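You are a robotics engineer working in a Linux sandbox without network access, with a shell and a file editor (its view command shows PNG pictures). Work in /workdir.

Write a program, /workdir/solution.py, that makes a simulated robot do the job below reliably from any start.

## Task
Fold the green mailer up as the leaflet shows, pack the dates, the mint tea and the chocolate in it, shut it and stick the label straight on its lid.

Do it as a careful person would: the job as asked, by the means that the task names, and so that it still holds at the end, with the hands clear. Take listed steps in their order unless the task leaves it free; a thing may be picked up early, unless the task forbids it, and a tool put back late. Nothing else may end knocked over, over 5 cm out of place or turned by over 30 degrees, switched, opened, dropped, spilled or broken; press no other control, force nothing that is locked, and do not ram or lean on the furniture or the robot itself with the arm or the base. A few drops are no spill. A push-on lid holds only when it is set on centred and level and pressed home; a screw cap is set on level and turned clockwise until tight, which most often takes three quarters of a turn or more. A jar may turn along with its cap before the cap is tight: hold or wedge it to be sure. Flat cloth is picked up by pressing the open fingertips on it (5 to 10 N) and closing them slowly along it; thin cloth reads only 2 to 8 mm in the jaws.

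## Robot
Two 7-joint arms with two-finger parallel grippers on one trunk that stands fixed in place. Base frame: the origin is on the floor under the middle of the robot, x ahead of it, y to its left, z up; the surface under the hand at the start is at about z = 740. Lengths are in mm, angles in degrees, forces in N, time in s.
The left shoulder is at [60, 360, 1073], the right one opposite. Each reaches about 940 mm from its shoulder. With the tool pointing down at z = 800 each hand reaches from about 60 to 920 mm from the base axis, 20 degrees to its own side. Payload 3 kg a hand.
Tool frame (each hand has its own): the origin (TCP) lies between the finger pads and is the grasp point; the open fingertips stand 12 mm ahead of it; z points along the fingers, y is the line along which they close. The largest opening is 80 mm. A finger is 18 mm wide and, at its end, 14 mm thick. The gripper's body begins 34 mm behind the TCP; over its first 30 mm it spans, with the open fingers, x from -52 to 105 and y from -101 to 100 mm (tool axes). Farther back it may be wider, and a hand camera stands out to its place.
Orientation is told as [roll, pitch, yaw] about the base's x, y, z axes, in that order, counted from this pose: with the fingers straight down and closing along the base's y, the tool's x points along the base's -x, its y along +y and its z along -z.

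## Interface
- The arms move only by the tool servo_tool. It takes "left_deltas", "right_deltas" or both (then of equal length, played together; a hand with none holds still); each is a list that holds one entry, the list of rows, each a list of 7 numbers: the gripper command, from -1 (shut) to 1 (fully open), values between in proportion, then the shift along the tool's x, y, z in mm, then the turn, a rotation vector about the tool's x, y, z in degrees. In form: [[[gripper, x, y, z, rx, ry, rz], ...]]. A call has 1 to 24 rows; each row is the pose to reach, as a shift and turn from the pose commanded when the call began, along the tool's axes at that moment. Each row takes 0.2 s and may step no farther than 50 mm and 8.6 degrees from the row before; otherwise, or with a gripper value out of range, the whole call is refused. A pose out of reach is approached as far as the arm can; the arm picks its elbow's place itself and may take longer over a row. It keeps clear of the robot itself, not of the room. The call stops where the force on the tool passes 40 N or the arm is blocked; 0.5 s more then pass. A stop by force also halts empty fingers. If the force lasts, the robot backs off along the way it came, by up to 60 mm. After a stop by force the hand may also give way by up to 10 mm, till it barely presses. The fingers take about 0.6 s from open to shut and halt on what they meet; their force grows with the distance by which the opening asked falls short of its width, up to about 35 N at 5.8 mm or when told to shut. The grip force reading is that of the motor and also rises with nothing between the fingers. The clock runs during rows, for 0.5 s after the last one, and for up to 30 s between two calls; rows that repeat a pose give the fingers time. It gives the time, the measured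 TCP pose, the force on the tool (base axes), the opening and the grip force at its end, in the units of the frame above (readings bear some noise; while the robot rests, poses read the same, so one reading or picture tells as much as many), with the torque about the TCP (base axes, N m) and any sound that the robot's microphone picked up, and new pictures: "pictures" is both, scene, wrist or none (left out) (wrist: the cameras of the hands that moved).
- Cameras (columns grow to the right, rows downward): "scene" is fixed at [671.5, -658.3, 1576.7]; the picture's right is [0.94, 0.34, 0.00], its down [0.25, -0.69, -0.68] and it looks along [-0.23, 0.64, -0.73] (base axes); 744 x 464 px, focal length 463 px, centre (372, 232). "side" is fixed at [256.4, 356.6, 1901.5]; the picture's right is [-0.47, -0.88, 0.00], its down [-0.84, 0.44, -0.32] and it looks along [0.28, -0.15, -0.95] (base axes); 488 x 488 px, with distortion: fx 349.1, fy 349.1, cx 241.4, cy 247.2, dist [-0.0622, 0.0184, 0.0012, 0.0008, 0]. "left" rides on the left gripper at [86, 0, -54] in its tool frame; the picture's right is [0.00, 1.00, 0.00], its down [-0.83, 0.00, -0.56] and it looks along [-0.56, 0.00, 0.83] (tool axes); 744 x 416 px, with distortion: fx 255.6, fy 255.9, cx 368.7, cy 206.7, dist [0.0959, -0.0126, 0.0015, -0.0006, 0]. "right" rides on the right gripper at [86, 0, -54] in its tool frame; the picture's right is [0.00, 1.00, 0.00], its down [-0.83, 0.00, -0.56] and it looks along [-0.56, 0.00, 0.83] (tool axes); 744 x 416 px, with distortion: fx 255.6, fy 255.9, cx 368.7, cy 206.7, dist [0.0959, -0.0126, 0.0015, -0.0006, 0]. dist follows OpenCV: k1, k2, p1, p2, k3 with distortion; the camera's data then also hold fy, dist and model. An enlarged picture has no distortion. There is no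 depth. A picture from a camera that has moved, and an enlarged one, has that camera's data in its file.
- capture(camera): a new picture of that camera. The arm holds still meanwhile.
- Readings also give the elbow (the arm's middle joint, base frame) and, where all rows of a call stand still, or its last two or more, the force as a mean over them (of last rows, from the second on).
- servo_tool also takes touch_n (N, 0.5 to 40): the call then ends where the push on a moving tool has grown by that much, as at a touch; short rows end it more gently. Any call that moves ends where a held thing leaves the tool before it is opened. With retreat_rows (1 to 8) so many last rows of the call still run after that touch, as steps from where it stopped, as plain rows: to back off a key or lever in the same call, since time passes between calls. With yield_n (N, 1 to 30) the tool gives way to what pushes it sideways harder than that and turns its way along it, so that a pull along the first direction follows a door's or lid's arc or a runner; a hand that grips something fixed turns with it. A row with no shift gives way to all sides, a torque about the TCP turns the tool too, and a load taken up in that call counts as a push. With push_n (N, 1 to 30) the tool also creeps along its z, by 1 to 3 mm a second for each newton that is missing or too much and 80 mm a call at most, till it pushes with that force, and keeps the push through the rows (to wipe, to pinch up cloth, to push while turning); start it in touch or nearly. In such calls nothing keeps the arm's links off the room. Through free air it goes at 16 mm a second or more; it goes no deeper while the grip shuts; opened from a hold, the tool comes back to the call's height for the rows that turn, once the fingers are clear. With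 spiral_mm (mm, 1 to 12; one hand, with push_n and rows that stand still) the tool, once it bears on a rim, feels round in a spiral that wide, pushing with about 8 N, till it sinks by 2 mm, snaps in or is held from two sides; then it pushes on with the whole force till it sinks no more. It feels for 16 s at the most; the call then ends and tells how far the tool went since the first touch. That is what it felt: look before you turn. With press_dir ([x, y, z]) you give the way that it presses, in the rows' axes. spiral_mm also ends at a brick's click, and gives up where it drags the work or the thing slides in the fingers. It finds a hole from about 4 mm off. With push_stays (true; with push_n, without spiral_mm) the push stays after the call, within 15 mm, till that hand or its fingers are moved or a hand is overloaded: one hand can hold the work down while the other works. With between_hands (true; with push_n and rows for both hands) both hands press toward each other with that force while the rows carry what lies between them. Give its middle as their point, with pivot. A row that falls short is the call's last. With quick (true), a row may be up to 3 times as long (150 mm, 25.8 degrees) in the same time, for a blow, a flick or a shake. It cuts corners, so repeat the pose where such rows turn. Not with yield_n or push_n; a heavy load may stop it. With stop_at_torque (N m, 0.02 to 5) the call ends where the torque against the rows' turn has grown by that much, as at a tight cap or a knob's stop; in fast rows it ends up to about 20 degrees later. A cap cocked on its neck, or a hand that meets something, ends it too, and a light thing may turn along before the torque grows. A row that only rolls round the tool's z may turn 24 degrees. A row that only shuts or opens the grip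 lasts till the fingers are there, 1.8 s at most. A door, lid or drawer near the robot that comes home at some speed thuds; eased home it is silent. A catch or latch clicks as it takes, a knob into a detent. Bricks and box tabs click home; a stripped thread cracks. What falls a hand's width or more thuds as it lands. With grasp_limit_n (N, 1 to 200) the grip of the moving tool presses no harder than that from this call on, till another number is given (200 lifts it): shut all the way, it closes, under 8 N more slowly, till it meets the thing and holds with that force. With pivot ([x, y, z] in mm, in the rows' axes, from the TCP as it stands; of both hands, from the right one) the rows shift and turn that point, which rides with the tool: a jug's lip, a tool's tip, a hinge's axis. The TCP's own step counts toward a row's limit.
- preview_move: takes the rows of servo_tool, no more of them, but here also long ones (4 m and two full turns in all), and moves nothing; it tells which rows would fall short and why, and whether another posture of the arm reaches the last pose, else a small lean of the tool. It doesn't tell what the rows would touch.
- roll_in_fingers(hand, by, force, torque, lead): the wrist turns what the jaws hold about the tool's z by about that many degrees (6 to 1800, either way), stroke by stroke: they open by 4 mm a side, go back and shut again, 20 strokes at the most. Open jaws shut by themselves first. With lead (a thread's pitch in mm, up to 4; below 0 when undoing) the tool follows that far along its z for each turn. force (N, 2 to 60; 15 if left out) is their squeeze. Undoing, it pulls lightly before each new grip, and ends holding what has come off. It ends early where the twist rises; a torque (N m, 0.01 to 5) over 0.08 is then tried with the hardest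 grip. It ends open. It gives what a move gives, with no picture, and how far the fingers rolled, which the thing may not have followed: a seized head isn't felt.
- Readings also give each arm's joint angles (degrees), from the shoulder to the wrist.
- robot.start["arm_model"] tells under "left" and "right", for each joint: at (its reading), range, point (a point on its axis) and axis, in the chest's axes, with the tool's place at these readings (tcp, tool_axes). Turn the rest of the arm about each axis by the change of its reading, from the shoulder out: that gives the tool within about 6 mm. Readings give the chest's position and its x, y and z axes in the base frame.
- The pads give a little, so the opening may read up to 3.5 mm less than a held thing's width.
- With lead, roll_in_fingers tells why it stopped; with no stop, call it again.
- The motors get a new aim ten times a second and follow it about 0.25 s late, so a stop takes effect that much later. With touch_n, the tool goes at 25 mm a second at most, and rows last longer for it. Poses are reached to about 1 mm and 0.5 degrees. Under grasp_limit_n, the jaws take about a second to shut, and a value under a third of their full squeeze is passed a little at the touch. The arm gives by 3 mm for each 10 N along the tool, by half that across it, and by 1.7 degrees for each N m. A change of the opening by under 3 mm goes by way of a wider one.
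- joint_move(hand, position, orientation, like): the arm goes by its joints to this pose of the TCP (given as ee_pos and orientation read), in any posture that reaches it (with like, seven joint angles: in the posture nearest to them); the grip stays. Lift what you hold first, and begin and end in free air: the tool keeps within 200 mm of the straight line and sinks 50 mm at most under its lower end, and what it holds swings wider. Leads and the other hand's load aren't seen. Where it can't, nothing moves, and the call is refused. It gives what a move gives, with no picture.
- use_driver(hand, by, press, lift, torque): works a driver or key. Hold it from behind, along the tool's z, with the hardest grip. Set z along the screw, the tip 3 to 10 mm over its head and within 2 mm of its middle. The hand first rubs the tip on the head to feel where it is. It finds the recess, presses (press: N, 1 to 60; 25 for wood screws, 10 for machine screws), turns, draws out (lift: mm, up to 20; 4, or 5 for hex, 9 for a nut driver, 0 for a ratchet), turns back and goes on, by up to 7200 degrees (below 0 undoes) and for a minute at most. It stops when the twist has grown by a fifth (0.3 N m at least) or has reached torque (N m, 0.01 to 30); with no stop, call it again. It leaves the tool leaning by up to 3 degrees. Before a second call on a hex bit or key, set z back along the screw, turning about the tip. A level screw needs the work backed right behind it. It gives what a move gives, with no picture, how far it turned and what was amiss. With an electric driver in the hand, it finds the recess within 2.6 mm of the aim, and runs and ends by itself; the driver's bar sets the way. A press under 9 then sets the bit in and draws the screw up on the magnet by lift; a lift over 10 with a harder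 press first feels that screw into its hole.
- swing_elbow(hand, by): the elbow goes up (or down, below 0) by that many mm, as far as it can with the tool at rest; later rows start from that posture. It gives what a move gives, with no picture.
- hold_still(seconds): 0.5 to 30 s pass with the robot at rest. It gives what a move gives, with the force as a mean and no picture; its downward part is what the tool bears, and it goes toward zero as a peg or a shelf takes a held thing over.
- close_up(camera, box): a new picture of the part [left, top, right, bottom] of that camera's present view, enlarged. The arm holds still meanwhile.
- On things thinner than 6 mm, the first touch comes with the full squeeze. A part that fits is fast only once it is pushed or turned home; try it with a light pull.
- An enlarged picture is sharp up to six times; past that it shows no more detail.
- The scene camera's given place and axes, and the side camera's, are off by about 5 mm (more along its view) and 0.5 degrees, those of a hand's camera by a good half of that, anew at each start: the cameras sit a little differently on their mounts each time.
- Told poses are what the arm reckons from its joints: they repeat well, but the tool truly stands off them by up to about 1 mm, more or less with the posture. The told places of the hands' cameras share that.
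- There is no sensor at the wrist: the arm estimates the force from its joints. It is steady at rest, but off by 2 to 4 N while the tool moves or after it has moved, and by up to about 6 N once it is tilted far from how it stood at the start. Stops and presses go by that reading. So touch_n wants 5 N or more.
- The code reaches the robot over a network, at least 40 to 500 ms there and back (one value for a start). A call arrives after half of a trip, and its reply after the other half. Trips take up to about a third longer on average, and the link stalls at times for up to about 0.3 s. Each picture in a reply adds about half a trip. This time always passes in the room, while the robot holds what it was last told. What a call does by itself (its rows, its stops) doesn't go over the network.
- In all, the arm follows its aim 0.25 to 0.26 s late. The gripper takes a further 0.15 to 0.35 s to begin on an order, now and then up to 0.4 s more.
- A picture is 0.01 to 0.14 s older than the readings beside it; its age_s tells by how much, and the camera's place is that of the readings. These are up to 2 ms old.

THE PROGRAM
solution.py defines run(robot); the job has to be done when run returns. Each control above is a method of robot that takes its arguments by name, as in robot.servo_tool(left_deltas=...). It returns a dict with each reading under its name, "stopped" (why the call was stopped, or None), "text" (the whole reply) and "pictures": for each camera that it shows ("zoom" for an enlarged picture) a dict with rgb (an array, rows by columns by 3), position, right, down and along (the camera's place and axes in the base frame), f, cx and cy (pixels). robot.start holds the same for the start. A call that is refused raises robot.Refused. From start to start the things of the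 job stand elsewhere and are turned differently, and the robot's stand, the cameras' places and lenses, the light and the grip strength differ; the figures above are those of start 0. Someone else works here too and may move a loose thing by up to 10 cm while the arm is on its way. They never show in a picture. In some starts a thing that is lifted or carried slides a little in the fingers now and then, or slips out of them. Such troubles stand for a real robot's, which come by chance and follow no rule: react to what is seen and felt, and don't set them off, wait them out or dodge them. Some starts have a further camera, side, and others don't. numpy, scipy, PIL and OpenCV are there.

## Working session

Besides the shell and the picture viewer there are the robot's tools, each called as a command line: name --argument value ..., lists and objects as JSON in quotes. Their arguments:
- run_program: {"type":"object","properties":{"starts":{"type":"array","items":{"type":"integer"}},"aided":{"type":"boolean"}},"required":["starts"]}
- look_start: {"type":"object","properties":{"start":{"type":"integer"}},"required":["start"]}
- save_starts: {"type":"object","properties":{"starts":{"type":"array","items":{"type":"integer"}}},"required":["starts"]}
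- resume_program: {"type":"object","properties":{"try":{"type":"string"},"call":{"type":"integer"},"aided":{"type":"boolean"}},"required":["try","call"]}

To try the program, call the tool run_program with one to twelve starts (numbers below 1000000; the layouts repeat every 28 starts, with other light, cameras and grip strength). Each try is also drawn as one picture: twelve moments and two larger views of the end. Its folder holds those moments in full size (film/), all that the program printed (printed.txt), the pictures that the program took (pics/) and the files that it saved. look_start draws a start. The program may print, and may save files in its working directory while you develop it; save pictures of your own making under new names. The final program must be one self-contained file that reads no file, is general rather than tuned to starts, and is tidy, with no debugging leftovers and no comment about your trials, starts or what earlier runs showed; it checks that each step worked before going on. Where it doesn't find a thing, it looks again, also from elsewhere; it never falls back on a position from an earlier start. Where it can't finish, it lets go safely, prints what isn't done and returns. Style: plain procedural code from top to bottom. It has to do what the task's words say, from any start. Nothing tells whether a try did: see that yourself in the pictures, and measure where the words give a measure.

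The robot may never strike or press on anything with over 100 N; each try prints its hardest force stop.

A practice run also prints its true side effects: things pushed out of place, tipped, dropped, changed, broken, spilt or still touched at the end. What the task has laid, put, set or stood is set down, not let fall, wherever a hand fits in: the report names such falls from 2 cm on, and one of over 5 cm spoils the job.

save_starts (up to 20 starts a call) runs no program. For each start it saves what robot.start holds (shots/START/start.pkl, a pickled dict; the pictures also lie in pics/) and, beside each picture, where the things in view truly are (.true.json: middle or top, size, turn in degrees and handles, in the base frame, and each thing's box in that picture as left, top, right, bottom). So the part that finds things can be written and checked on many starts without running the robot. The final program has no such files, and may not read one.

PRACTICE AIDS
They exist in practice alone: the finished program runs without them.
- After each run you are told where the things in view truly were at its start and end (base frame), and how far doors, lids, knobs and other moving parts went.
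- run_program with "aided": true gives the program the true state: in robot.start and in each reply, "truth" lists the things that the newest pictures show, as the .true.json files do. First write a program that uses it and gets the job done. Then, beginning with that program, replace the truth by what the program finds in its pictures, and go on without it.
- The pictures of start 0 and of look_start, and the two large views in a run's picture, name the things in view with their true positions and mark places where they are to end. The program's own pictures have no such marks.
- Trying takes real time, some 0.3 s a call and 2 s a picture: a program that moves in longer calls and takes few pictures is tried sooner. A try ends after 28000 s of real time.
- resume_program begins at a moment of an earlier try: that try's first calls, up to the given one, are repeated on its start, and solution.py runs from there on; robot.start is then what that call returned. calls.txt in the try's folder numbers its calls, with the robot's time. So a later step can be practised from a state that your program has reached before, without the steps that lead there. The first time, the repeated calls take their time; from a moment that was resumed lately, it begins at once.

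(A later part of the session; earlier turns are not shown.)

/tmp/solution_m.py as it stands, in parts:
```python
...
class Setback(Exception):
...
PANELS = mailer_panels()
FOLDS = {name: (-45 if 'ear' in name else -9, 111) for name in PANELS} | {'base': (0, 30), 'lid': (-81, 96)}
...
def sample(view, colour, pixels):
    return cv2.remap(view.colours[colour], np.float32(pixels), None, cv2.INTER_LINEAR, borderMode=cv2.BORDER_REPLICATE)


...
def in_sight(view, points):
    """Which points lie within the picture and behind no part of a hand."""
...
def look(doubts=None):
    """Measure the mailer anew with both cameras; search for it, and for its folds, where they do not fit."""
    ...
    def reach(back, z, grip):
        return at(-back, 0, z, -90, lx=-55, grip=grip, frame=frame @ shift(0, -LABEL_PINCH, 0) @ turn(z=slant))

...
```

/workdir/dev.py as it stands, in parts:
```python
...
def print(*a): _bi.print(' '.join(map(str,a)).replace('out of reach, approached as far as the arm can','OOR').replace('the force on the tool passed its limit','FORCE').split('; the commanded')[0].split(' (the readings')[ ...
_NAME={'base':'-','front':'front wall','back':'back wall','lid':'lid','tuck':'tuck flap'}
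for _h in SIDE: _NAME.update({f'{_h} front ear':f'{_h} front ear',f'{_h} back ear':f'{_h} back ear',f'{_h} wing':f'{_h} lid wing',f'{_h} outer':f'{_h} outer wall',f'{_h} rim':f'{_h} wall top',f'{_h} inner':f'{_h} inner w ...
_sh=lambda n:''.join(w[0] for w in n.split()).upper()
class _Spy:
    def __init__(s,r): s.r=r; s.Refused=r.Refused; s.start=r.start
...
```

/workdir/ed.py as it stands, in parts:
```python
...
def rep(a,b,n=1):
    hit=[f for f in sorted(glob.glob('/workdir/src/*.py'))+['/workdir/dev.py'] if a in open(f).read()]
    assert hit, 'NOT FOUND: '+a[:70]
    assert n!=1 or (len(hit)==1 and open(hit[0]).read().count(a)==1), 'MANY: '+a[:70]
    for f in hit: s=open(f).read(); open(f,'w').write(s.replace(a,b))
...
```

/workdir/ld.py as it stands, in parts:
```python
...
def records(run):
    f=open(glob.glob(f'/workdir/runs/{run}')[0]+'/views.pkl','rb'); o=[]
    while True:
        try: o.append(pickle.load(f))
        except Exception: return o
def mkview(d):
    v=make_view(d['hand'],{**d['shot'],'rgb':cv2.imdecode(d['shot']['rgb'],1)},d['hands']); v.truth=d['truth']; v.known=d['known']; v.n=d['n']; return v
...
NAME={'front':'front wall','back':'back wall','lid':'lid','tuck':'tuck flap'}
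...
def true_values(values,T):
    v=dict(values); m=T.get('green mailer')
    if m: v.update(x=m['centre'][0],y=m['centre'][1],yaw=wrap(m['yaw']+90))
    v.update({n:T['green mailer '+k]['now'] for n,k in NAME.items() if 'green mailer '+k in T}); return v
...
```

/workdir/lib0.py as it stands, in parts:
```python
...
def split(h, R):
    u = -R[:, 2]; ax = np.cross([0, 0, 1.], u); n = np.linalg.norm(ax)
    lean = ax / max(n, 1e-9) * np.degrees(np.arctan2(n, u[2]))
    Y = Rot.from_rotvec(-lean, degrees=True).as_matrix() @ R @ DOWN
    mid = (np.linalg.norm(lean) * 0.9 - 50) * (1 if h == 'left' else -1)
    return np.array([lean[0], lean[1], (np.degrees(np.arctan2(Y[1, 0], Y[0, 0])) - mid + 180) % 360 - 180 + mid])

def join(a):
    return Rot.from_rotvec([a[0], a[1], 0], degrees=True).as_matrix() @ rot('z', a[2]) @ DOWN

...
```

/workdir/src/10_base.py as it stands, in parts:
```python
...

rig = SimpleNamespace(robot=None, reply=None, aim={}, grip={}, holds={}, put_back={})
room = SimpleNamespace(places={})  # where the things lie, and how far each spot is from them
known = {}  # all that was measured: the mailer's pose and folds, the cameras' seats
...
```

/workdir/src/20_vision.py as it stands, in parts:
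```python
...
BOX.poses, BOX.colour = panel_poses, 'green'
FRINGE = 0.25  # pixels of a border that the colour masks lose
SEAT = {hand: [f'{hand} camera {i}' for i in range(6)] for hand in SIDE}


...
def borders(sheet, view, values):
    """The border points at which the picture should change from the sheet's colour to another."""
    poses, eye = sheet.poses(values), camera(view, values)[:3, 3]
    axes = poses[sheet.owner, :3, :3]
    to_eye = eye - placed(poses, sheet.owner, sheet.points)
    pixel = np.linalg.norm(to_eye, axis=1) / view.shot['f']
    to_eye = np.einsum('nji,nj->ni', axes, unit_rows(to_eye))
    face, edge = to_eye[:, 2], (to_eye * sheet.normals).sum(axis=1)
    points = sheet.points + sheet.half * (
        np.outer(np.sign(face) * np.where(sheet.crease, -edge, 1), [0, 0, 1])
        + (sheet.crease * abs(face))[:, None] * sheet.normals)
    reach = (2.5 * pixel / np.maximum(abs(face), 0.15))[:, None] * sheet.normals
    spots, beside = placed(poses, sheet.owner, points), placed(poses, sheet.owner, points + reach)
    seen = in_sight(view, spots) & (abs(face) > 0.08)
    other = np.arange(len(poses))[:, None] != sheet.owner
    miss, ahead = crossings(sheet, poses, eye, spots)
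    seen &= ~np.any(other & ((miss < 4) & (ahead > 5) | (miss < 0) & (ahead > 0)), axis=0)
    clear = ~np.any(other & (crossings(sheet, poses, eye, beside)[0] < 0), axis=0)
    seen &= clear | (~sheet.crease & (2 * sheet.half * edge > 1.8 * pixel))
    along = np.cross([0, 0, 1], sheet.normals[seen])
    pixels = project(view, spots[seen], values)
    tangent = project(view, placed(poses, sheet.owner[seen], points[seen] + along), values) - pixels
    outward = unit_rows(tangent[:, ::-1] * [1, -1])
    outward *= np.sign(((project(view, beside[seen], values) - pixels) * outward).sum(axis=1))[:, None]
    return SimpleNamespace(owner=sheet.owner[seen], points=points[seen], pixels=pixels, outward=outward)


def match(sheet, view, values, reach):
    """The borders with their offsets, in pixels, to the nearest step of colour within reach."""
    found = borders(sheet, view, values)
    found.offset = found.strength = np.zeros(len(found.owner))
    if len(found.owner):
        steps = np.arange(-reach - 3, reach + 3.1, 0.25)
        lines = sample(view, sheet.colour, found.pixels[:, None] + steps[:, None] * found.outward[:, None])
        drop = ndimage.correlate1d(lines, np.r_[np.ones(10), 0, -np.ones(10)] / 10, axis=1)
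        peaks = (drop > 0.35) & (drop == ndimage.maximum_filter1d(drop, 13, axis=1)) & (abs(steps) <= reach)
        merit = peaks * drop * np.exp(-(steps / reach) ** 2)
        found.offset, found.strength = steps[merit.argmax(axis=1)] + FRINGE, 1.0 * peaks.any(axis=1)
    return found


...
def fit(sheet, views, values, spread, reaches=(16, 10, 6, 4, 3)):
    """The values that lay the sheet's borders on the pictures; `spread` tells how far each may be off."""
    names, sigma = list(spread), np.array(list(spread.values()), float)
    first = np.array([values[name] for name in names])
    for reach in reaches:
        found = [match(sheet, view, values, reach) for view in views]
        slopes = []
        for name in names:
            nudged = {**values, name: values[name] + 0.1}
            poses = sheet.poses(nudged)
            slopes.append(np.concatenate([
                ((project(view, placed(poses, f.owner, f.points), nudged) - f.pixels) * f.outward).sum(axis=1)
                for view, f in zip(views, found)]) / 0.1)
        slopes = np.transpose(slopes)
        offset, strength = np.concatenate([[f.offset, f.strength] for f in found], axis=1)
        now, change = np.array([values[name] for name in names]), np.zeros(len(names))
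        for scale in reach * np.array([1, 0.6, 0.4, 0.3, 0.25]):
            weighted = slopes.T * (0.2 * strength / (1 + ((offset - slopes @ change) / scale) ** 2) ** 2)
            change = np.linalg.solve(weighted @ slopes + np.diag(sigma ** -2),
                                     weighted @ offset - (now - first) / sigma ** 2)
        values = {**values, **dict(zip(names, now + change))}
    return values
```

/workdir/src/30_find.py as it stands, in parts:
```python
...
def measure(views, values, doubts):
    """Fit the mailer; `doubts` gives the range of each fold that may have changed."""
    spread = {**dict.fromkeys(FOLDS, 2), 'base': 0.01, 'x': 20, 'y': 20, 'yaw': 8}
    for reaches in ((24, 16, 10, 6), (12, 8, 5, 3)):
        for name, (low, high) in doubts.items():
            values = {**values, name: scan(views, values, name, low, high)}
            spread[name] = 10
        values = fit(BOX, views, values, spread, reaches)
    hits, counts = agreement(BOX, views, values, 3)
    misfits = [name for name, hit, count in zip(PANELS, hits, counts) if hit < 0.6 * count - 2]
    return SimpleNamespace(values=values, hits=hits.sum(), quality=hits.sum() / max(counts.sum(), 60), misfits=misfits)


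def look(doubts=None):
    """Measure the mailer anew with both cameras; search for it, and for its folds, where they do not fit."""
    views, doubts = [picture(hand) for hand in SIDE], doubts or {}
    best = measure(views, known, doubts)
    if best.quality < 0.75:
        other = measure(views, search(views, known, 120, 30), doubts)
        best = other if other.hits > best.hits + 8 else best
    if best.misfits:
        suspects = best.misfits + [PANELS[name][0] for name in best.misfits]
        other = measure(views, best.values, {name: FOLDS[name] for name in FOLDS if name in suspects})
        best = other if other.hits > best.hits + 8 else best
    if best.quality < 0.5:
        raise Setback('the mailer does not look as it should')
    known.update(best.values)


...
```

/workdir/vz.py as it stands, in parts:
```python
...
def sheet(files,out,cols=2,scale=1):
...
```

```bash
cd /workdir && cat src/70_lid.py src/80_label.py src/90_run.py; cat dev.py mk.py ld.py ed.py
```

```text
def beside_lid(s, behind, y, up, grip=FIST, roll=0, lean=90, point=TIP):
    """The hand lies level beside the upright lid, `behind` its plane and `up` from the table along it."""
    slope = known['back'] + known['lid']
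    x, z = lid_hinge() + (up - HEIGHT) * unit(slope) + behind * unit(slope - 90)
    return at(x, s * y, z, s * 90, lx=90 - slope - roll, ly=s * lean, grip=grip, point=point)


def lid_hinge():
    return (WALL_X, HALF_CARD) + HEIGHT * unit(known['back'])


def fold_wing(attempt, hand):
    def arc(angle):
        y, ahead = 52 * unit(angle) + HALF_CARD * unit(angle - 90)
        return beside_lid(s, -ahead, 92 + y, 130, lean=lean, point=(0, s * BACK, 12))

    def finger(behind, y):
        return beside_lid(s, behind, y, 130, lean=lean)

    s, wing, lean = SIDE[hand], f'{hand} wing', 90 if hand == 'left' else 80
    if hand == 'left':
        hold_side_wall()
    else:
        hold_front_wall('left', 'right')
    go(hand, beside_lid(s, 30, 200, 240, lean=50), finger(30, 190), finger(28, 144), step=25)
    go(hand, *[arc(angle) for angle in range(0, 91, 10)], finger(-55, 80), finger(-48, 56),
       finger(-22 + 2 * attempt, 56), step=5)
    dwell(5)
    go(hand, finger(-50, 56), finger(-55, 100), finger(-55, 150), step=10, wait=2)
    known[wing] = 93.0
    look({wing: (60, 114)})
    require(wing, 91 - attempt)


def fold_tuck(attempt):
    def pinch(angle, y, grip):
        up, ahead = 42 * unit(angle)
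        return beside_lid(1, -ahead, y, HEIGHT + LID_DEPTH + up, grip, roll=angle)

    hold_side_wall()
    start = known['tuck']
    go('left', at(0, 190, 200, grip=50), pinch(start, 150, 50), pinch(start, 62, 50), step=25)
    go('left', pinch(start, 62, 0), wait=3)
    go('left', *[pinch(angle, 62, 0) for angle in np.linspace(start, 100, 17)])
    dwell(3)
    go('left', *[pinch(angle, 62, 0) for angle in range(96, 59, -6)], *[pinch(60, 62, 40)] * 4)
    go('left', pinch(60, 140, 40), step=13, wait=2)
    known['tuck'] = 56.0
    look({'tuck': (0, 90), 'left wing': (-21, 9)})
    require('tuck', 42, 80)


def open_lid(attempt):
    """Bend the lid far back by its wing, to make room for the hand that packs."""
    def edge(angle, out=63.5, y=70):
        x, z = (60, 74) + 57 * unit(angle) + out * unit(angle + 90)
        return at(x, y, z, 90, lx=-angle, ly=90, grip=FIST, point=(-8.8, 0, 12))

    hold_side_wall()
    go('left', edge(83, 78, 130), edge(83, 78), step=13)
    go('left', *[edge(angle) for angle in (83, *range(70, -11, -10))], step=6)
    dwell(4)
    go('left', *[edge(angle) for angle in (0, 10, 20, 30)], edge(30, 80), edge(30, 80, 140), step=10)
    park('left')
    known['lid'] = -60.0
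    look({'lid': (-81, 0)})
    require('lid', -90, -48)


# ---------------------------------------------------------------- packing

GRIP_OFFSET = 44  # a good is taken by one end, so that its other end dips to the box's floor
SOFT_GRIP = 5


def in_box(frame):
    x, y, _ = into(mailer(), frame[:3, 3])
    return abs(x) < WALL_X - 15 and abs(y) < WALL_Y - 45


def seek_good(name):
    """Look for a good from high up, at one place after the other."""
    for x, y in (room.places[name][:2, 3], (known['x'], known['y'] + 60), (500, 350), (620, 450)):
        settle('left', by('left', z=max(0, 200 - tip('left')[2])),
               at(np.clip(x, 420, 640), y, 260, -45, 14, -14, 80, frame=shift(0, 0, known['z'])))
        frame = find_good([picture('left')], name, (x, y), 260)
        if frame is not None:
            return frame
    raise Setback(f'the {name} was not found')


def over_good(name, lean):
    """Bring the open hand down over a good until it stays put; gives the frame in which to take it."""
    frame = room.places[name]
    for height in (130, 55, 55, 55, 55, 55):
        x, y, z = frame[:3, 3]
        bearing = np.degrees(np.arctan2(y - SHOULDER['left'][1], x - SHOULDER['left'][0]))
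        grasp = shift(x, y, z) @ turn(z=wrap(yaw_of(frame), bearing - 30, 180) + 90)
        way = [at(0, GRIP_OFFSET / 2, up, -90, grip=80, frame=grasp) for up in (190, height)]
        near = np.linalg.norm(rig.aim['left'][:2, 3] - (x, y)) < 50
        settle('left', *(way[1:] if near else [by('left', z=max(0, 190 - tip('left')[2])), *way]))
        found = find_good([picture('left')], name, (x, y), 110)
        frame = room.places[name] = seek_good(name) if found is None else found
        if in_box(frame):
            return None
        if height < 100 and np.linalg.norm(frame[:2, 3] - (x, y)) < 6 and found is not None:
            return shift(*frame[:3, 3]) @ turn(z=wrap(yaw_of(frame) + 90, yaw_of(grasp), 180))
    raise Setback(f'the {name} does not stay put')


def pack(attempt, name):
    def take(z, grip):
        return at(0, GRIP_OFFSET, z, -90, ly=lean, grip=grip, frame=grasp)

    def put(z, grip=0):
        return at(3, GRIP_OFFSET, z, -90, grip=grip)

    def check_grip():
        if abs(opening('left') - width) > 8:
            raise Setback(f'the {name} is not in the fingers')

    layer, width = list(GOODS).index(name), GOODS[name][1]
    lean, depth = (15, 6, 0)[layer], (36, 36, 40)[layer]
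    hold_side_wall()
    grasp = over_good(name, lean)
    if grasp is None:
        return
    go('left', take(28, 62), step=13)
    go('left', take(4, 62), step=5)
    go('left', take(4, 0), wait=7, grasp_limit_n=SOFT_GRIP)
    check_grip()
    rig.put_back['left'] = [take(150, None), take(6, None)]
    go('left', take(20, 0), take(150, 0), step=20)
    check_grip()
    go('left', at(-10, 170, 160, -90), put(150), step=25, wait=1)
    check_grip()
    look()
    go('left', put(100), step=13)
    go('left', put(depth), step=5)
    check_grip()
    rig.put_back.clear()
    go('left', put(depth, width + 7), wait=5)
    go('left', put(100, None), step=8, grasp_limit_n=200)
    settle('left', at(-5, 0, 190, -90, ly=-10, grip=80))
    frame = find_good([picture('left')], name, mailer()[:2, 3], 110, [3 + GOODS_HEIGHT * layer])
    if frame is None or not in_box(frame):
        raise Setback(f'the {name} is not in the box')


# ---------------------------------------------------------------- shutting

def shut_lid(attempt):
    """Raise the lid, take lid and tuck flap as a roof between the fingers, lead the flap in, press."""
    def hinge(angle):
        return np.array([np.interp(angle, (20, 80), (60, 50)), HEIGHT + HALF_CARD])

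    def peg(angle, y=72, above=0):
        x, z = hinge(angle) + 78 * unit(angle) + np.interp(angle, (10, 30, 80, 105), (13, 17, 17, 11)) * unit(angle - 90)
        return at(x, y, z + above, 90, lx=np.interp(angle, (25, 100), (0, 75)), ly=90, grip=FIST)

    def roof(angle, below_ridge, roll, lean=90):
        x, z = hinge(angle) + (LID_DEPTH - below_ridge) * unit(angle) + HALF_CARD * unit(angle - 90)
        return at(x, 66, z, 90, lx=roll, ly=lean, grip=54, point=(-8.8, -27, 12))

    park('left')
    let_go('right')
    hold_side_wall()
    look()
    go('left', at(20, 160, 200, grip=FIST), peg(10, 140, 100), peg(10, 125), step=25)
    go('left', *[peg(angle) for angle in range(10, 111, 10)], step=10)
    go('left', roof(105, 20, 75), step=5, wait=1)
    known.update(back=89.0, lid=10.0)
    look({'lid': (-12, 24)})
    go('left', *[roof(*place) for place in ((108, 20, 50), (111, 22, 29), (116, 30, 17), (122, 38, 7), (128, 46, -3),
                                            (133, 50, -7), (140, 51, -12), (147, 52, -16), (153, 52, -18))], step=3, swing=5)
    go('left', roof(158, 46, -14, 88), roof(164, 40, -6, 85), roof(170, 38, 0, 82), step=2)
    del rig.holds['right']
    settle('right', by('right', z=15), by('right', y=-40, z=60), step=13)
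    go('right', at(-40, -100, 160, grip=FIST), at(-40, -60, 160, 90), at(-38, -20, 115, 90), step=25)
    go('right', at(-38, -20, 84, 90), step=3)
    go('left', by('left', z=20), by('left', y=100, z=90), step=20)
    go('right', by('right'), wait=20, push_n=14)
    park('left')
    go('right', by('right', z=20), step=1.5)
    park('right', by('right', z=60))
    known.update(back=90.0, lid=91.0, tuck=88.0)
    look({'lid': (40, 94)})
    require('lid', 86)


# ---------------------------------------------------------------- the label

LABEL_Y = -15  # its place on the lid
LID_TOP = HEIGHT + 2.5


def corner_pinch(slant):
    """The tool, in the label's frame, with its pads flat on the label's near right corner."""
    return at(0, -LABEL_PINCH, 0, -90, lx=-90, frame=shift(0, -LABEL_PINCH, 0) @ turn(z=slant) @ shift(0, LABEL_PINCH, 0))[0]


def take_label():
    """Pinch the corner that stands out from the feeder; gives the slant of the fingers to the label."""
    def reach(back, z, grip):
        return at(-back, 0, z, -90, lx=-55, grip=grip, frame=frame @ shift(0, -LABEL_PINCH, 0) @ turn(z=slant))

    frame = room.places['label']
    for height, span in ((130, 130), (260, 300), (130, 130)):
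        settle('right', at(40, 0, height, lx=15, grip=80, frame=shift(*frame[:3, 3])))
        views = [picture('right')]
        found = find_label(views, frame[:2, 3], span)
        if found is not None:
            frame = room.places['label'] = found
            if height < 200:
                break
    frame = fit_label(views, frame, (10, 10, 1, 0.01, 0.01, 10))[1]
    x, y = frame[:2, 3] - SHOULDER['right']
    slant = np.clip(np.degrees(np.arctan2(y, x)) + 25 - yaw_of(frame), 45, 55)
    settle('right', at(-20, -60, 120, 0, ly=-35, grip=24, frame=shift(*frame[:3, 3])), reach(45, 55, 24), step=25)
    frame = fit_label(views + [picture('right')], frame, (5, 5, 1, 0.01, 0.01, 3))[1]
    go('right', reach(35, 3, 24), step=13)
    go('right', reach(0, 1, 24), step=5)
    go('right', *[reach(0, 1, 0)] * 3, reach(0, 25, 0), step=2)
    go('right', reach(5, 85, 0), step=10)
    return slant


def stick_label(attempt):
    """Lay the label's far edge on the lid, pin it with the left hand and draw the right one away."""
    def held(slope, tilt, above=0):
        chord = 35 + LABEL_PINCH - 2.4 * np.radians(1.6 * max(0, tilt - slope)) ** 2
        x, z = (35, LID_TOP + above) + chord * unit(180 - slope)
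        return mailer() @ shift(x, LABEL_Y, z) @ turn(y=tilt)

    def pin(z):
        return at(34, LABEL_Y + 12, z, -90, ly=20, grip=FIST)

    look()
    settle('left', at(70, 80, 170, -135, lx=18, ly=18, grip=80))
    grasp = corner_pinch(take_label())
    settle('right', (held(54, 48, 50) @ grasp, None), (held(54, 48, 12) @ grasp, None), step=25)
    views = [picture('left')]
    known.update(fit(BOX, views, known, {'x': 3, 'y': 3, 'yaw': 2}))
    x, y, _, _, _, yaw = fit_label(views, held(54, 54, 12), (8, 8, 1, 2, 5, 15))[0]
    grasp = np.linalg.inv(shift(x, y, 0) @ turn(z=yaw)) @ grasp
    go('right', *[(held(*place) @ grasp, None) for place in ((54, 48, 6), (53, 48), (43, 51), (34, 55), (25, 58))], step=2)
    go('left', pin(150), pin(100), step=20)
    go('left', pin(LID_TOP + 7), step=5)
    keep_pushing('left', 10)
    go('right', by('right', grip=8), wait=4)
    go('right', by('right', x=-8, y=-32), step=2)
    park('right', by('right', y=-120, z=80))
    park('left', by('left', z=40))


def press_label(attempt):
    """Press the whole label on with the fingertips, and measure how it lies."""
    look({'lid': (79, 94)})
    lid = panel_poses(known)[list(PANELS).index('lid')]
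    flat = mailer() @ shift(-LABEL_PINCH, LABEL_Y, LID_TOP)
    (_, _, _, _, _, skew), frame = fit_label([picture(hand) for hand in SIDE], flat, (8, 8, 2, 2, 3, 10))
    middle = into(mailer(), out_of(frame, (LABEL_PINCH, 0, 0)))
    settle('right', by('right', y=-100))
    settle('left', at(middle[0] + 27, middle[1], LID_TOP + 20, grip=FIST))
    for grip in (FIST, 34):
        for x in middle[0] + np.linspace(27, -27, 5):
            top = into(mailer(), out_of(lid, (2 * WALL_X + HEIGHT - x, 0, 0)))[2]
            go('left', *[at(x, middle[1], top + z, grip=grip) for z in (7, 7, 0, -5, -5, -5, 7)], step=13)
    park('left', by('left', z=60))
    look({'lid': (79, 94)})
    require('lid', 86)
    print(f'The label lies {abs(skew):.1f} degrees off square.')


# ---------------------------------------------------------------- the job

def free_hands(attempt):
    for hand in list(rig.holds):
        let_go(hand)
    look()


def make_room_for_lid(attempt):
    park('right', by('right', y=-60, z=60))
    free_hands(attempt)
    if plan_slide('lid'):
        hold_front_wall('left', 'lid')
        free_hands(attempt)


STEPS = [
    ('finding the things', 3, survey),
    ('raising the front wall', 8, raise_front_wall),
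    ('raising the back wall', 8, raise_back_wall),
    ('folding the back wall', 3, fold_back_wall),
    ('folding the front wall', 3, fold_front_wall),
    ('changing hands', 2, free_hands),
    ('folding the left ears', 3, fold_ears, 'left'),
    ('raising the left wall', 3, raise_side_wall, 'left'),
    ('squaring the back wall', 3, square_back_wall, 'left'),
    ('rolling the left wall in', 3, roll_side_wall, 'left'),
    ('changing hands', 2, free_hands),
    ('folding the right ears', 3, fold_ears, 'right'),
    ('raising the right wall', 3, raise_side_wall, 'right'),
    ('squaring the back wall', 3, square_back_wall, 'right'),
    ('rolling the right wall in', 3, roll_side_wall, 'right'),
    ('folding the right wing', 3, fold_wing, 'right'),
    ('making room for the lid', 3, make_room_for_lid),
    ('folding the tuck flap', 3, fold_tuck),
    ('folding the left wing', 3, fold_wing, 'left'),
    ('opening the lid wide', 3, open_lid),
    *[(f'packing the {name}', 6, pack, name) for name in GOODS],
    ('shutting the lid', 3, shut_lid),
    ('sticking the label on', 3, stick_label),
    ('pressing the label down', 2, press_label)]


def clear_away():
    """Let go with the working hand, then with the holding one; a hand that is hemmed in gets further turns."""
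    busy = sorted(SIDE, key=lambda hand: hand in rig.holds)
    for hand in busy * 3:
        try:
            if hand in busy:
                let_go(hand)
                busy.remove(hand)
        except (Setback, rig.robot.Refused):
            rig.put_back.clear()
            if tip(hand)[2] > 120:
                unwind(hand)


def perform(what, tries, step, *arguments):
    """Do one step; after a setback let go, look afresh and try again. Tells whether it worked."""
    for attempt in range(tries):
        try:
            if attempt and step is not survey:
                look()
            step(attempt, *arguments)
            return True
        except (Setback, rig.robot.Refused) as setback:
            print(f'Setback in {what}: {setback}')
            clear_away()
    return False


def run(robot):
    rig.robot, rig.reply = robot, robot.start
    for hand in SIDE:
        rig.aim[hand], rig.grip[hand] = measured(hand), opening(hand)
    for index, step in enumerate(STEPS):
        if not perform(*step):
            print('Not done:', '; '.join(step[0] for step in STEPS[index:]))
            return
    print('The mailer is folded, packed, shut and labelled.')

# ======== DEV WRAPPER ========
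import pickle as _pk, json as _js, time as _tm, builtins as _bi, traceback as _tb, base64 as _b64, zlib as _zl
_D=SimpleNamespace(n=0,T={},seen=set(),L=open('log.txt','w',buffering=1),V=open('views.pkl','wb'),TR=open('trace.jsonl','w',buffering=1),k=0,step=0,views=[],fresh={},nv=0)
def print(*a): _bi.print(' '.join(map(str,a)).replace('out of reach, approached as far as the arm can','OOR').replace('the force on the tool passed its limit','FORCE').split('; the commanded')[0].split(' (the readings')[0][:230 if 'Not done' not in a[0] else 50],file=_D.L)
_NAME={'base':'-','front':'front wall','back':'back wall','lid':'lid','tuck':'tuck flap'}
for _h in SIDE: _NAME.update({f'{_h} front ear':f'{_h} front ear',f'{_h} back ear':f'{_h} back ear',f'{_h} wing':f'{_h} lid wing',f'{_h} outer':f'{_h} outer wall',f'{_h} rim':f'{_h} wall top',f'{_h} inner':f'{_h} inner wall'})
_sh=lambda n:''.join(w[0] for w in n.split()).upper()
class _Spy:
    def __init__(s,r): s.r=r; s.Refused=r.Refused; s.start=r.start
    def __getattr__(s,name):
        def call(**kw):
            r=getattr(s.r,name)(**kw); _D.n+=1
            t=r.get('truth') or []; t=t['things'] if isinstance(t,dict) else t
            if name in('capture','close_up'): _D.fresh.update({x['name']:x for x in t})
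            else: _D.fresh={x['name']:x for x in t}
            _D.T.update(_D.fresh)
            if 'left_ee_pos' in r and name!='capture':
                w=[f'{f.name}:{f.lineno}' for f in _tb.extract_stack() if 'solution' in f.filename and f.name not in('go','move','call','run','perform','settle','<module>')]
                _bi.print(_js.dumps(dict(n=_D.n,step=_D.step,where=w,known={k:round(float(known[k]),1) for k in('x','y','z','yaw')},**{k:v for k,v in r.items() if k not in('pictures','arm_model','text','n')}),default=lambda a:np.asarray(a).tolist()),file=_D.TR)
                if r.get('stopped') or 'out of reach' in r['text']: print(f'  ![{_D.n}]',w,str(r.get('stopped') or [l for l in r['text'].split('\n') if 'reach' in l])[:200])
                if r.get('heard'): print(f'  heard[{_D.n}]',w[-1:],r['heard'])
            return r
        return call
_picture=picture
def picture(hand):
    v=_picture(hand); v.id=_D.nv; _D.nv+=1
    s={**v.shot,'rgb':cv2.imencode('.png',np.asarray(v.shot['rgb']))[1]}
    _pk.dump(('view',v.id,dict(hand=hand,shot=s,hands=v.hands,truth=dict(_D.fresh),n=_D.n,step=_D.step,known=dict(known))),_D.V); _D.V.flush(); return v
def _cmp(tag,names=()):
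    T=_D.fresh; m=T.get('green mailer'); s=f'  [{_D.n}] v{_D.nv-1} {tag} ({known["x"]:.0f},{known["y"]:.0f},{known["yaw"]:.0f})'
    if m: s+=f' err({known["x"]-m["centre"][0]:.1f},{known["y"]-m["centre"][1]:.1f},{wrap(known["yaw"]-m["yaw"]-90):.1f})'+(f' tilt{m["tilt"]}' if m['tilt'] else '')
    for n,k in _NAME.items():
        t=T.get('green mailer '+k)
        if n in names or (t and abs(t['now']-known[n])>4 and 'rim' not in n): s+=f' {_sh(n)}={known[n]:.0f}'+(f'/{t["now"]:.0f}' if t else '')
    print(s)
_measure=measure
def measure(views,values,doubts):
    r=_measure(views,values,doubts); _D.q.append(f'{min(r.quality,.99):.2f}'[1:]+'('+str(int(r.hits))+''.join(' '+_sh(n) for n in r.misfits[:4])+')'); return r
_look=look
def look(doubts=None,*a,**k):
    before=dict(known); _D.q=[]
    try: _look(doubts,*a,**k)
    finally:
        _pk.dump(('look',_D.nv-1,dict(before=before,after=dict(known),doubts=doubts,truth=dict(_D.fresh),step=_D.step)),_D.V); _D.V.flush()
        _cmp('q'+'>'.join(map(str,_D.q)),doubts or ())
_fit_label=fit_label
def fit_label(views,frame,spread):
    _pk.dump(('label',_D.nv-1,dict(ids=[v.id for v in views],frame=frame,spread=spread,known=dict(known))),_D.V)
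    r=_fit_label(views,frame,spread); t=_D.fresh.get('label')
    print(f'  label v{_D.nv-1}',np.round(r[0],1).tolist(),t and ('err',np.round(out_of(r[1],(LABEL_PINCH,0,0))-t['centre'],1).tolist(),round(yaw_of(r[1])-t['yaw']-90,1))); return r
_find_good=find_good
def find_good(views,name,*a):
    r=_find_good(views,name,*a); t=_D.fresh.get(name) or _D.T.get(name)
    if r is None: print(f'  {name} v{_D.nv-1} NONE',t and t['centre'])
    elif t:
        e=np.r_[r[:3,3]+[0,0,8]-t['centre'],wrap(yaw_of(r)-t['yaw'],0,180)]
        if abs(e).max()>2.5: print(f'  {name} v{_D.nv-1} err',e.round(1).tolist())
    return r
_perform=perform
def perform(what,tries,step,*a):
    _pk.dump(dict(n=_D.n,step=_D.step,known=known,room=vars(room),rig={k:v for k,v in vars(rig).items() if k not in('robot','reply')}),open(f'state{_D.step}.pkl','wb'))
    print(f'#{_D.step} [{_D.n}] t={rig.reply["clock"]:.0f} {what}')
    r=_perform(what,min(tries,_TRIES),step,*a); _D.step+=1; _truth(); return r
_D.last={}; _D.sc=[]
def _truth():
    if not _D.T: return
    rig.robot.capture(camera='scene'); o=[]; _D.sc.append(_D.n); _js.dump(_D.sc,open('scenes.json','w'))
    for n,k in _NAME.items():
        t=_D.T.get('green mailer '+k)
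        if t and abs(t['now']-_D.last.get(n,0))>2.5: _D.last[n]=t['now']; o.append(f'{_sh(n)}={t["now"]:.0f}')
    if o: print('  T',*o)
_clear=clear_away
def clear_away(): _truth(); _clear()
_run=run
def run(robot):
    if _STATE:
        s=_pk.loads(_zl.decompress(_b64.b64decode(_STATE))); known.update(s['known']); vars(room).update(s['room']); vars(rig).update(s['rig']); _D.n=s['n']; _D.step=s['step']
        rig.robot,rig.reply=_Spy(robot),robot.start
        for st in STEPS[_D.step:_STOP]:
            if not perform(*st): print('GAVE UP'); break
    else:
        STEPS[:]=STEPS[:_STOP]; _run(_Spy(robot))
    print('END t=',rig.reply['clock'])
"""mk.py final | [stop=N] [tries=N] [from=RUN:STEP]"""
import sys,glob,pickle,zlib,base64,numpy as np
a=dict(x.split('=') for x in sys.argv[1:] if '=' in x)
s=''.join(open(f).read() for f in sorted(glob.glob('/workdir/src/*.py')))
if 'final' not in sys.argv:
    st=None
    if 'from' in a:
        r,k=a['from'].split(':'); d=sorted(glob.glob(f'/workdir/runs/{r}*'))[0]; x=pickle.load(open(f'{d}/state{k}.pkl','rb'))
        x['room']={k:(v.round().astype(np.int16) if isinstance(v,np.ndarray) and v.ndim==2 and v.size>100 else v) for k,v in x['room'].items()}
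        st=base64.b64encode(zlib.compress(pickle.dumps(x))).decode(); print('resume',d.split('/')[-1],'call',x['n'])
    s+=open('/workdir/dev.py').read()+f"_STOP={a.get('stop',99)}; _TRIES={a.get('tries',9)}; _STATE={st!r}\n"
    if 'add' in a: s+=open(a['add']).read()
open('/workdir/solution.py','w').write(s); compile(s,'solution.py','exec')
import pickle,glob,time,sys,json
for f in sorted(glob.glob('/workdir/src/*.py')): exec(compile(open(f).read(),f,'exec'))
from PIL import Image
def records(run):
    f=open(glob.glob(f'/workdir/runs/{run}')[0]+'/views.pkl','rb'); o=[]
    while True:
        try: o.append(pickle.load(f))
        except Exception: return o
def mkview(d):
    v=make_view(d['hand'],{**d['shot'],'rgb':cv2.imdecode(d['shot']['rgb'],1)},d['hands']); v.truth=d['truth']; v.known=d['known']; v.n=d['n']; return v
def views(run,ids=None): return [mkview(d) for k,i,d in records(run) if k=='view' and (ids is None or i in ids)]
def draw(view,values=None,sheet=BOX,k=1,colour=None):
    im=view.shot['rgb'] if colour is None else np.uint8(np.dstack([view.colours[colour]*255]*3))
    im=cv2.resize(im,None,fx=k,fy=k,interpolation=cv2.INTER_CUBIC)
    if values:
        f=match(sheet,view,values,2)
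        for p,s in zip(f.pixels,f.strength): cv2.circle(im,tuple(((p+.5)*k*16).astype(int)-8),20,(255,255,0) if s else (255,0,0),-1,cv2.LINE_AA,4)
    return im
def tile(ims,cols=2,scale=1,out='/workdir/pics/a.png'):
    ims=list(ims); ims+=[ims[0]*0]*(-len(ims)%cols)
    im=np.vstack([np.hstack(ims[i:i+cols]) for i in range(0,len(ims),cols)])
    Image.fromarray(cv2.resize(im,None,fx=scale,fy=scale,interpolation=cv2.INTER_AREA)).save(out)
NAME={'front':'front wall','back':'back wall','lid':'lid','tuck':'tuck flap'}
for _h in SIDE: NAME.update({f'{_h} front ear':f'{_h} front ear',f'{_h} back ear':f'{_h} back ear',f'{_h} wing':f'{_h} lid wing',f'{_h} outer':f'{_h} outer wall',f'{_h} rim':f'{_h} wall top',f'{_h} inner':f'{_h} inner wall'})
def true_values(values,T):
    v=dict(values); m=T.get('green mailer')
    if m: v.update(x=m['centre'][0],y=m['centre'][1],yaw=wrap(m['yaw']+90))
    v.update({n:T['green mailer '+k]['now'] for n,k in NAME.items() if 'green mailer '+k in T}); return v
def crop(view,values,size=(620,400),colour=None):
    """overlay, cropped round the mailer"""
    p=project(view,placed(panel_poses(values),BOX.owner,BOX.points),values); p=p[in_picture(view,p)]; lo,hi=p.min(0)-12,p.max(0)+12
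    k=min(size/(hi-lo)); c=(lo+hi)/2; M=np.array([[k,0,size[0]/2-k*c[0]],[0,k,size[1]/2-k*c[1]]])
    im=cv2.warpAffine(view.shot['rgb'] if colour is None else np.uint8(np.dstack([view.colours[colour]*255]*3)),M,size,flags=cv2.INTER_CUBIC); f=match(BOX,view,values,3)
    for q,s in zip(f.pixels@M[:,:2]+M[:,2],f.strength): cv2.circle(im,tuple((q*16).astype(int)),24,(255,255,0) if s else (255,0,0),-1,cv2.LINE_AA,4)
    return im
import glob
def rep(a,b,n=1):
    hit=[f for f in sorted(glob.glob('/workdir/src/*.py'))+['/workdir/dev.py'] if a in open(f).read()]
    assert hit, 'NOT FOUND: '+a[:70]
    assert n!=1 or (len(hit)==1 and open(hit[0]).read().count(a)==1), 'MANY: '+a[:70]
    for f in hit: s=open(f).read(); open(f,'w').write(s.replace(a,b))
def fn(name,text):
    """replace a top-level function of src"""
    import re
    for f in sorted(glob.glob('/workdir/src/*.py')):
        s=open(f).read(); m=re.search(r'^def '+name+r'\(.*?(?=^\n\n\S|\Z)',s,re.S|re.M)
        if m:
            new=text.strip('\n')+'\n' if text.strip() else ''
            open(f,'w').write((s[:m.start()]+new+s[m.end():]+('\n' if m.end()==len(s) else '')).replace('\n\n\n\n\n','\n\n\n').replace('\n\n\n\n','\n\n\n')); return
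    raise Exception('no '+name)
```

```bash
cd /workdir && ls runs | tail -12 && cat lg.sh && ./lg.sh 068 | cut -c1-200
```

```text
063_start2
063_start24
063_start5
064_start24
065_start2
066_start2
066_start24
066_start5
067_start2
067_start24
067_start5
068_start5
#!/bin/bash
# lg.sh RUN [from step] : logs without the looks that agree with the truth
python3 - "$@" <<'P'
import sys,glob,re
for d in sorted(glob.glob(f'/workdir/runs/{sys.argv[1]}*')):
    print('==',d.split('/')[-1]); step=0; head=None
    for l in open(d+'/log.txt'):
        l=l.rstrip()
        if l.startswith('#'): step=int(l[1:].split()[0]); head=l; continue
        if step<int((sys.argv+[1])[2]): continue
        m=re.match(r'\s+\[\d+\] v\d+ q(\S*?)\(',l)
        if m and '=' not in l and '>' not in l:
            e=re.search(r'err\((.*?)\)',l)
            if not e or max(abs(float(x)) for x in e.group(1).split(','))<2.2: continue
        if head: print(head); head=None
        print(l[:200])
P
== 068_start5
#6 [92] t=213 folding the left ears
  [96] v1 q.86(264 B)>.86(263 B) (449,16,2) err(-0.5,-0.3,0.2)
  [100] v3 q.89(200) (448,15,2) err(-1.6,-0.5,0.1) F=91/87
  [117] v7 q.84(106 LBE)>.84(106 LBE) (472,30,-1) err(-1.1,-1.1,-0.6) LFE=22/23 LBE=105/30
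  [124] v9 q.98(157) (472,30,-0) err(-1.2,-0.8,-0.4) LFE=88/88 LBE=85/85
  T F=86 B=79 LFE=88 LBE=85 RFE=-6 RBE=-11 RW=5
#7 [125] t=289 raising the left wall
  [140] v11 q.97(247) (474,31,-0) err(-0.1,-1.6,-0.3) B=79/78 LO=36 LI=5/1
  T LO=37
#8 [141] t=323 squaring the back wall
  [147] v13 q.97(246) (474,32,-0) err(-1.2,-0.9,-0.2) B=88/87
  T B=87
#9 [148] t=340 rolling the left wall in
  heard[154] ['roll_side_wall:1055'] click
  [161] v15 q.96(193) (475,33,-0) err(-1.0,-1.0,-0.4) LO=90 LR=39/90
  T LBE=90 LO=90 LR=90 LI=89
#10 [162] t=376 changing hands
  [167] v17 q.94(494) (475,34,-0) err(-0.5,-0.5,-0.2) LO=94/90
#11 [168] t=388 folding the right ears
  [172] v19 q.78(292 B LFE LBE)>.77(347 LBE RFE) (475,34,-0) err(-1.2,-0.4,-0.0) F=98/86 LBE=3/89 LO=97/90
  [176] v21 q.86(192 LBE)>.88(195) (476,34,-0) err(-0.8,-0.7,-0.1) F=85/87 LFE=83/89 LBE=3/89 LO=97/90
  [184] v23 q.91(249 LBE)>.87(255 LBE) (470,161,0) err(-0.9,-0.5,0.4) LFE=82/89 LBE=3/89 LO=97/90
  ![190] ['fold_ears:965'] stopped in row 14 (right hand): the held thing left the tool
  [195] v25 q.71(119 LBE RFE)>.66(122 B LFE LBE RFE)>.67(117 B LFE RFE RW) (472,162,1) err(0.2,-0.3,0.4) LFE=82/89 LO=98/90 RFE=105/25 RBE=30/29
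  [202] v27 q.85(171 LBE)>.82(166 RW) (471,162,1) err(-1.9,0.5,0.4) LFE=82/89 LBE=3/89 LO=98/90 RFE=88 RBE=90
  T RFE=147 RBE=150
#12 [203] t=484 raising the right wall
  [217] v29 q.88(224 LBE)>.87(222) (473,160,0) err(-0.3,0.2,0.5) B=91/88 LFE=82/89 LBE=3/89 LO=98/90 RO=35 RI=6/1
  T RBE=88 RO=73
#14 [219] t=520 rolling the right wall in
  heard[225] ['roll_side_wall:1055'] click
  [232] v31 q.83(203 LBE RFE RBE)>.85(223 RFE) (474,159,1) err(-0.6,0.3,-0.0) LFE=81/89 LBE=69/89 LO=98/90 RO=93 RR=45
  T RFE=90 RO=90 RR=90 RI=90
#15 [233] t=559 folding the right wing
  [240] v33 q.83(184) (475,160,1) err(0.5,0.1,-0.3) LFE=81/89 LBE=69/89 LO=98/90 RW=90/88
Setback in folding the right wing: the right wing stands at 90 degrees
  T RW=88
  [249] v35 q.89(464 LBE)>.90(470) (474,160,1) err(-0.7,0.1,-0.5) LFE=81/89 LO=95/90 RFE=83/89 RO=94/90
  [252] v37 q.84(323 LFE LW)>.85(330 LFE) (475,160,0) err(-0.3,-0.0,-0.6) L=-5/-1 LFE=81/89 LBE=69/89 LO=95/90
  [259] v39 q.88(226 RFE)>.88(225) (475,160,1) err(-0.6,-0.4,0.6) B=87/83 L=-6/-1 LFE=81/89 LBE=69/89
  [266] v41 q.82(182 LFE)>.82(188) (476,159,1) err(-0.5,-0.0,0.8) LFE=82/89 LBE=69/89 RW=98/95 RO=96/90
  T B=83 L=-5 RW=95
#16 [267] t=666 making room for the lid
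  [273] v43 q.90(479 LBE)>.90(482) (476,159,0) err(-0.3,0.2,0.4) LFE=81/89 LO=95/90 RFE=83/89 RO=95/90
  [277] v45 q.90(294 LFE)>.91(297 LFE) (476,159,0) err(-0.0,0.0,0.1) LFE=81/89 LBE=69/89 LO=99/90
  [281] v47 q.91(223) (477,159,-0) err(-0.0,-0.1,-0.0) F=84/87 LFE=81/89 LBE=69/89 LO=99/90 RFE=83/89
  [289] v49 q.83(227) (469,30,0) err(-0.5,0.6,0.5) LFE=81/89 LBE=69/89 LO=98/90
  [294] v51 q.90(471 LBE)>.91(479) (469,30,0) err(-0.7,0.7,0.2) LFE=81/89 LO=95/90 RFE=83/89 RO=94/90
  T L=-1
#17 [295] t=731 folding the tuck flap
  [298] v53 q.82(360 LBE)>.84(369 RBE) (469,30,-0) err(-1.1,1.2,-0.1) RFE=83/89 RBE=84/89 RO=94/90
  [311] v55 q.60(260 B F T LBE)>.60(260 B F T LBE)>.67(238 T LFE RFE) (468,28,0) err(-3.0,-2.0,0.4) T=68 LW=-7/2 RFE=84/90 RBE=85/90
  T L=1 T=55
#18 [312] t=774 folding the left wing
  [319] v57 q.72(267 B T RFE RO)>.72(267 B T RFE RO)>.78(266 T RFE) (468,28,1) err(-2.1,-1.7,-0.4) LW=100/95 RFE=85/89 RO=95/90 RI=90/85
  T L=-5 LW=95 LR=86 LI=93 RR=95 RI=85
#19 [320] t=814 opening the lid wide
  [328] v59 q.83(389 L T LW)>.85(409 L LW) (471,31,-0) err(-0.1,1.1,-0.1) L=-55/-57 RFE=84/89 RBE=84/89 RI=90/85
  T L=-57
#20 [329] t=849 packing the dates
  [341] v63 q.50(160 B LBE LR LI)>.50(160 B LBE LR LI)>.55(187 B LI RFE RO) (469,28,0) err(-1.6,-0.6,0.2) L=-47/-56 RO=111/90 RI=90/85
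#21 [348] t=914 packing the chocolate
  chocolate v65 err [5.8, -1.3, -9.2, -1.0]
Setback in packing the chocolate: the chocolate is not in the fingers
  [365] v69 q.89(601 LI RI)>.88(557 LI RI) (470,26,0) err(-0.1,-0.1,0.1) LFE=83/89 RBE=85/89 RI=90/84
  [368] v71 q.80(456 RI)>.84(440) (470,27,0) err(-0.5,1.1,0.1) RFE=85/89 RBE=84/89 RI=90/84
Setback in packing the chocolate: the chocolate is not in the fingers
  ![383] ['clear_away:1493', 'clear_away:1389', 'let_go:734'] stopped in row 14 (left hand): FORCE at 40 N
GAVE UP
END t= 1020.0
```

```bash
cd /workdir && cat > t_look.py <<'E'
"""t_look.py RUN [first view id] : replay the recorded looks with the present source"""
exec(open('/workdir/ld.py').read())
run_=sys.argv[1]; first=int(sys.argv[2]) if len(sys.argv)>2 else 0; last=int(sys.argv[3]) if len(sys.argv)>3 else 999
R=records(run_); V={i:d for k,i,d in R if k=='view'}; prev=None; T={}; sh=lambda n:''.join(w[0] for w in n.split()).upper()
_m=measure
def measure(*a):
    r=_m(*a); Q.append(f'{r.quality:.2f}({r.hits:.0f}'+''.join(' '+sh(n) for n in r.misfits)+')'); return r
OUT={}
for k,i,d in R:
    if k!='look' or not first<=i<=last: continue
    if prev is None: known.update(d['before'])
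    else: known.update({n:v for n,v in d['before'].items() if v!=prev[n]})
    prev=d['after']; T.update(d['truth']); Q=[]
    vs={V[j]['hand']:mkview(V[j]) for j in (i-1,i)}; picture=lambda h:vs[h]
    if 'latched' in d: rig.latched=d['latched']
    else:
        rig.latched=[f'{h} {n}' for h,s in(('left',9),('right',14)) if d['step']>s for n in('outer','rim','inner','front ear','back ear')]
        known.update(dict.fromkeys(rig.latched,90.0))
    doubts=d['doubts']
    if 'latched' not in d and doubts and list(doubts.values())[0]==(-30,105) and d['before'][list(doubts)[0]]!=88: known.update(dict.fromkeys(doubts,27.)); doubts=dict.fromkeys(doubts,(0,60))
    t=time.time()
    try: look(doubts)
    except Setback as e: print('FAIL',e)
    tv=true_values(known,T); OUT[i]=(dict(known),tv)
    print(f"v{i} #{d['step']} {time.time()-t:.1f}s",'>'.join(Q),'err',[round(known[n]-tv[n],1).item() for n in('x','y','yaw')],*[f'{sh(n)}={known[n]:.0f}/{tv[n]:.0f}' for n in NAME if n in (doubts or ()) or abs(known[n]-tv[n])>3 and n not in rig.latched])
pickle.dump(OUT,open('/tmp/looks.pkl','wb'))
E
python3 - <<'E'
import sys; sys.path.insert(0,'/workdir')
from ed import *
rep("holds={}, put_back={})","holds={}, put_back={}, latched=[])")
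rep("""    seen = in_sight(view, spots) & (abs(face) > 0.08)
""","""    enclosed = np.array([name in rig.latched and 'outer' not in name for name in sheet.planes])
    seen = in_sight(view, spots) & (abs(face) > 0.08) & ~enclosed[sheet.owner]
""")
rep("""    return SimpleNamespace(owner=sheet.owner[seen], points=points[seen], pixels=pixels, outward=outward)""",
"""    return SimpleNamespace(owner=sheet.owner[seen], points=points[seen], pixels=pixels, outward=outward,
                           grain=np.maximum(1, GRAIN / pixel[seen]))""")
rep("""FRINGE = 0.25  # pixels of a border that the colour masks lose
""","""FRINGE = 0.25  # pixels of a border that the colour masks lose
GRAIN = 0.7    # borders are matched in steps of a pixel, but of no fewer millimetres than this
""")
rep('''"""The borders with their offsets, in pixels, to the nearest step of colour within reach."""''','''"""The borders with their offsets, in grains, to the nearest step of colour within reach."""''')
rep("""        lines = sample(view, sheet.colour, found.pixels[:, None] + steps[:, None] * found.outward[:, None])
""","""        across = np.outer(found.grain, steps)[..., None] * found.outward[:, None]
        lines = sample(view, sheet.colour, found.pixels[:, None] + across)
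""")
rep("""* f.outward).sum(axis=1)
                for view, f in zip(views, found)]) / 0.1)""","""* f.outward).sum(axis=1)
                / f.grain for view, f in zip(views, found)]) / 0.1)""")
rep("""    spread = {**dict.fromkeys(FOLDS, 2), 'base': 0.01,""","""    spread = {**{name: 2 for name in FOLDS if name not in rig.latched}, 'base': 0.01,""")
rep("""        suspects = best.misfits + [PANELS[name][0] for name in best.misfits]
""","""        suspects = {*best.misfits, *[PANELS[name][0] for name in best.misfits]} - set(rig.latched)
""")
rep("dict(before=before,after=dict(known),doubts=doubts,","dict(before=before,after=dict(known),doubts=doubts,latched=list(rig.latched),")
E
python3 t_look.py 068_start5
```

```text
v1 #6 0.6s 0.86(264 B)>0.86(261 B) err [-0.5, -0.3, 0.2]
v3 #6 1.9s 0.90(205 F)>0.84(252 RFE) err [-1.2, -0.4, 0.2] F=112/87
v5 #6 3.0s 0.82(226 RFE)>0.97(240) err [-0.4, -0.3, 0.2]
v7 #6 3.9s 0.80(106 LBE)>0.85(107 LBE) err [-1.0, -1.1, -0.6] LFE=22/23 LBE=60/30
v9 #6 2.3s 0.98(157) err [-1.1, -0.8, -0.4] LFE=88/88 LBE=86/85
v11 #7 1.2s 0.97(247) err [-0.3, -1.6, -0.3] B=79/78 LO=35/0 LI=5/1
v13 #8 0.4s 0.97(246) err [-1.3, -0.9, -0.1] B=88/87 LO=34/0
v15 #9 1.4s 0.97(195) err [-1.0, -1.0, -0.3] LBE=89/85 LO=90/0 LR=39/90 LI=90/1
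v17 #10 0.2s 0.96(447) err [-0.7, -0.8, -0.1]
v19 #11 0.2s 0.95(282) err [-1.1, -0.4, 0.1]
v21 #11 0.2s 0.92(209) err [-0.0, -0.8, -0.2] F=88/87
v23 #11 0.2s 0.97(245) err [-0.5, -0.6, 0.3]
v25 #11 3.6s 0.80(127 RFE)>0.80(125 RFE) err [0.2, -0.5, 0.4] RFE=60/25 RBE=31/29
v27 #11 2.6s 0.93(170) err [-0.9, 0.1, 0.0] RFE=90/25 RBE=92/29
v29 #12 1.2s 0.95(231) err [-0.0, 0.1, 0.4] B=91/88 L=-3/1 RFE=90/25 RBE=92/29 RO=36/0 RI=5/1
v31 #14 6.4s 0.88(198 RFE RBE)>0.90(216 RFE) err [-0.3, 0.1, -0.1] RFE=84/25 RBE=86/29 RW=7/4 RO=93/0 RR=45/0 RI=90/1
v33 #15 0.6s 0.92(161) err [0.4, -0.1, 0.0] B=84/88 L=-3/1 LW=-2/1 RW=90/88
v35 #15 0.1s 0.96(380) err [-0.6, -0.6, -0.5] L=-3/1
v37 #15 2.9s 0.95(272 LW)>0.95(270) err [-0.2, -0.1, -0.5] L=-5/-1
v39 #15 0.1s 0.96(193) err [-0.4, -0.5, 0.5] B=87/83 L=-6/-1
v41 #15 0.6s 0.90(162) err [0.2, -0.0, 0.8] LW=-2/1 RW=98/95
v43 #16 0.2s 0.97(393) err [-0.1, -0.4, 0.4]
v45 #16 0.1s 0.98(252) err [-0.3, -0.1, 0.4]
v47 #16 0.3s 0.91(229) err [0.5, -0.4, 0.3] F=94/87
v49 #16 0.1s 0.98(199) err [-0.2, 0.4, 0.4] B=86/83 L=-5/-1
v51 #16 0.2s 0.97(385) err [-0.6, 0.0, 0.2] L=-5/-1
v53 #17 0.2s 0.90(304) err [-0.9, 0.4, 0.0] LW=-2/1
v55 #17 6.9s 0.64(216 B F T RO)>0.64(216 B F T RO)>0.67(212 B F T RO) err [-2.5, -2.0, 0.3] T=67/1 LW=-6/2 RW=99/95
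v57 #18 3.7s 0.76(225 B T RO)>0.76(245 B RO) err [-2.0, -1.7, -0.3] B=86/83 T=115/1 LW=100/95
v59 #19 5.9s 0.78(278 L T LW)>0.84(306 L LW) err [-0.9, 0.8, 0.1] L=-55/-57 T=57/1
v63 #20 0.9s 0.62(153 B RO)>0.62(153 B RO)>0.70(171 RO) err [-4.7, 0.1, -0.1] B=89/85 L=-51/-56 T=57/1 RW=91/95
v69 #21 0.2s 0.88(423) err [-2.9, 0.8, -0.0] B=88/85 L=-53/-56 T=56/1
v71 #21 0.2s 0.88(335) err [-3.2, 0.6, -0.2] L=-52/-56 T=56/1
```

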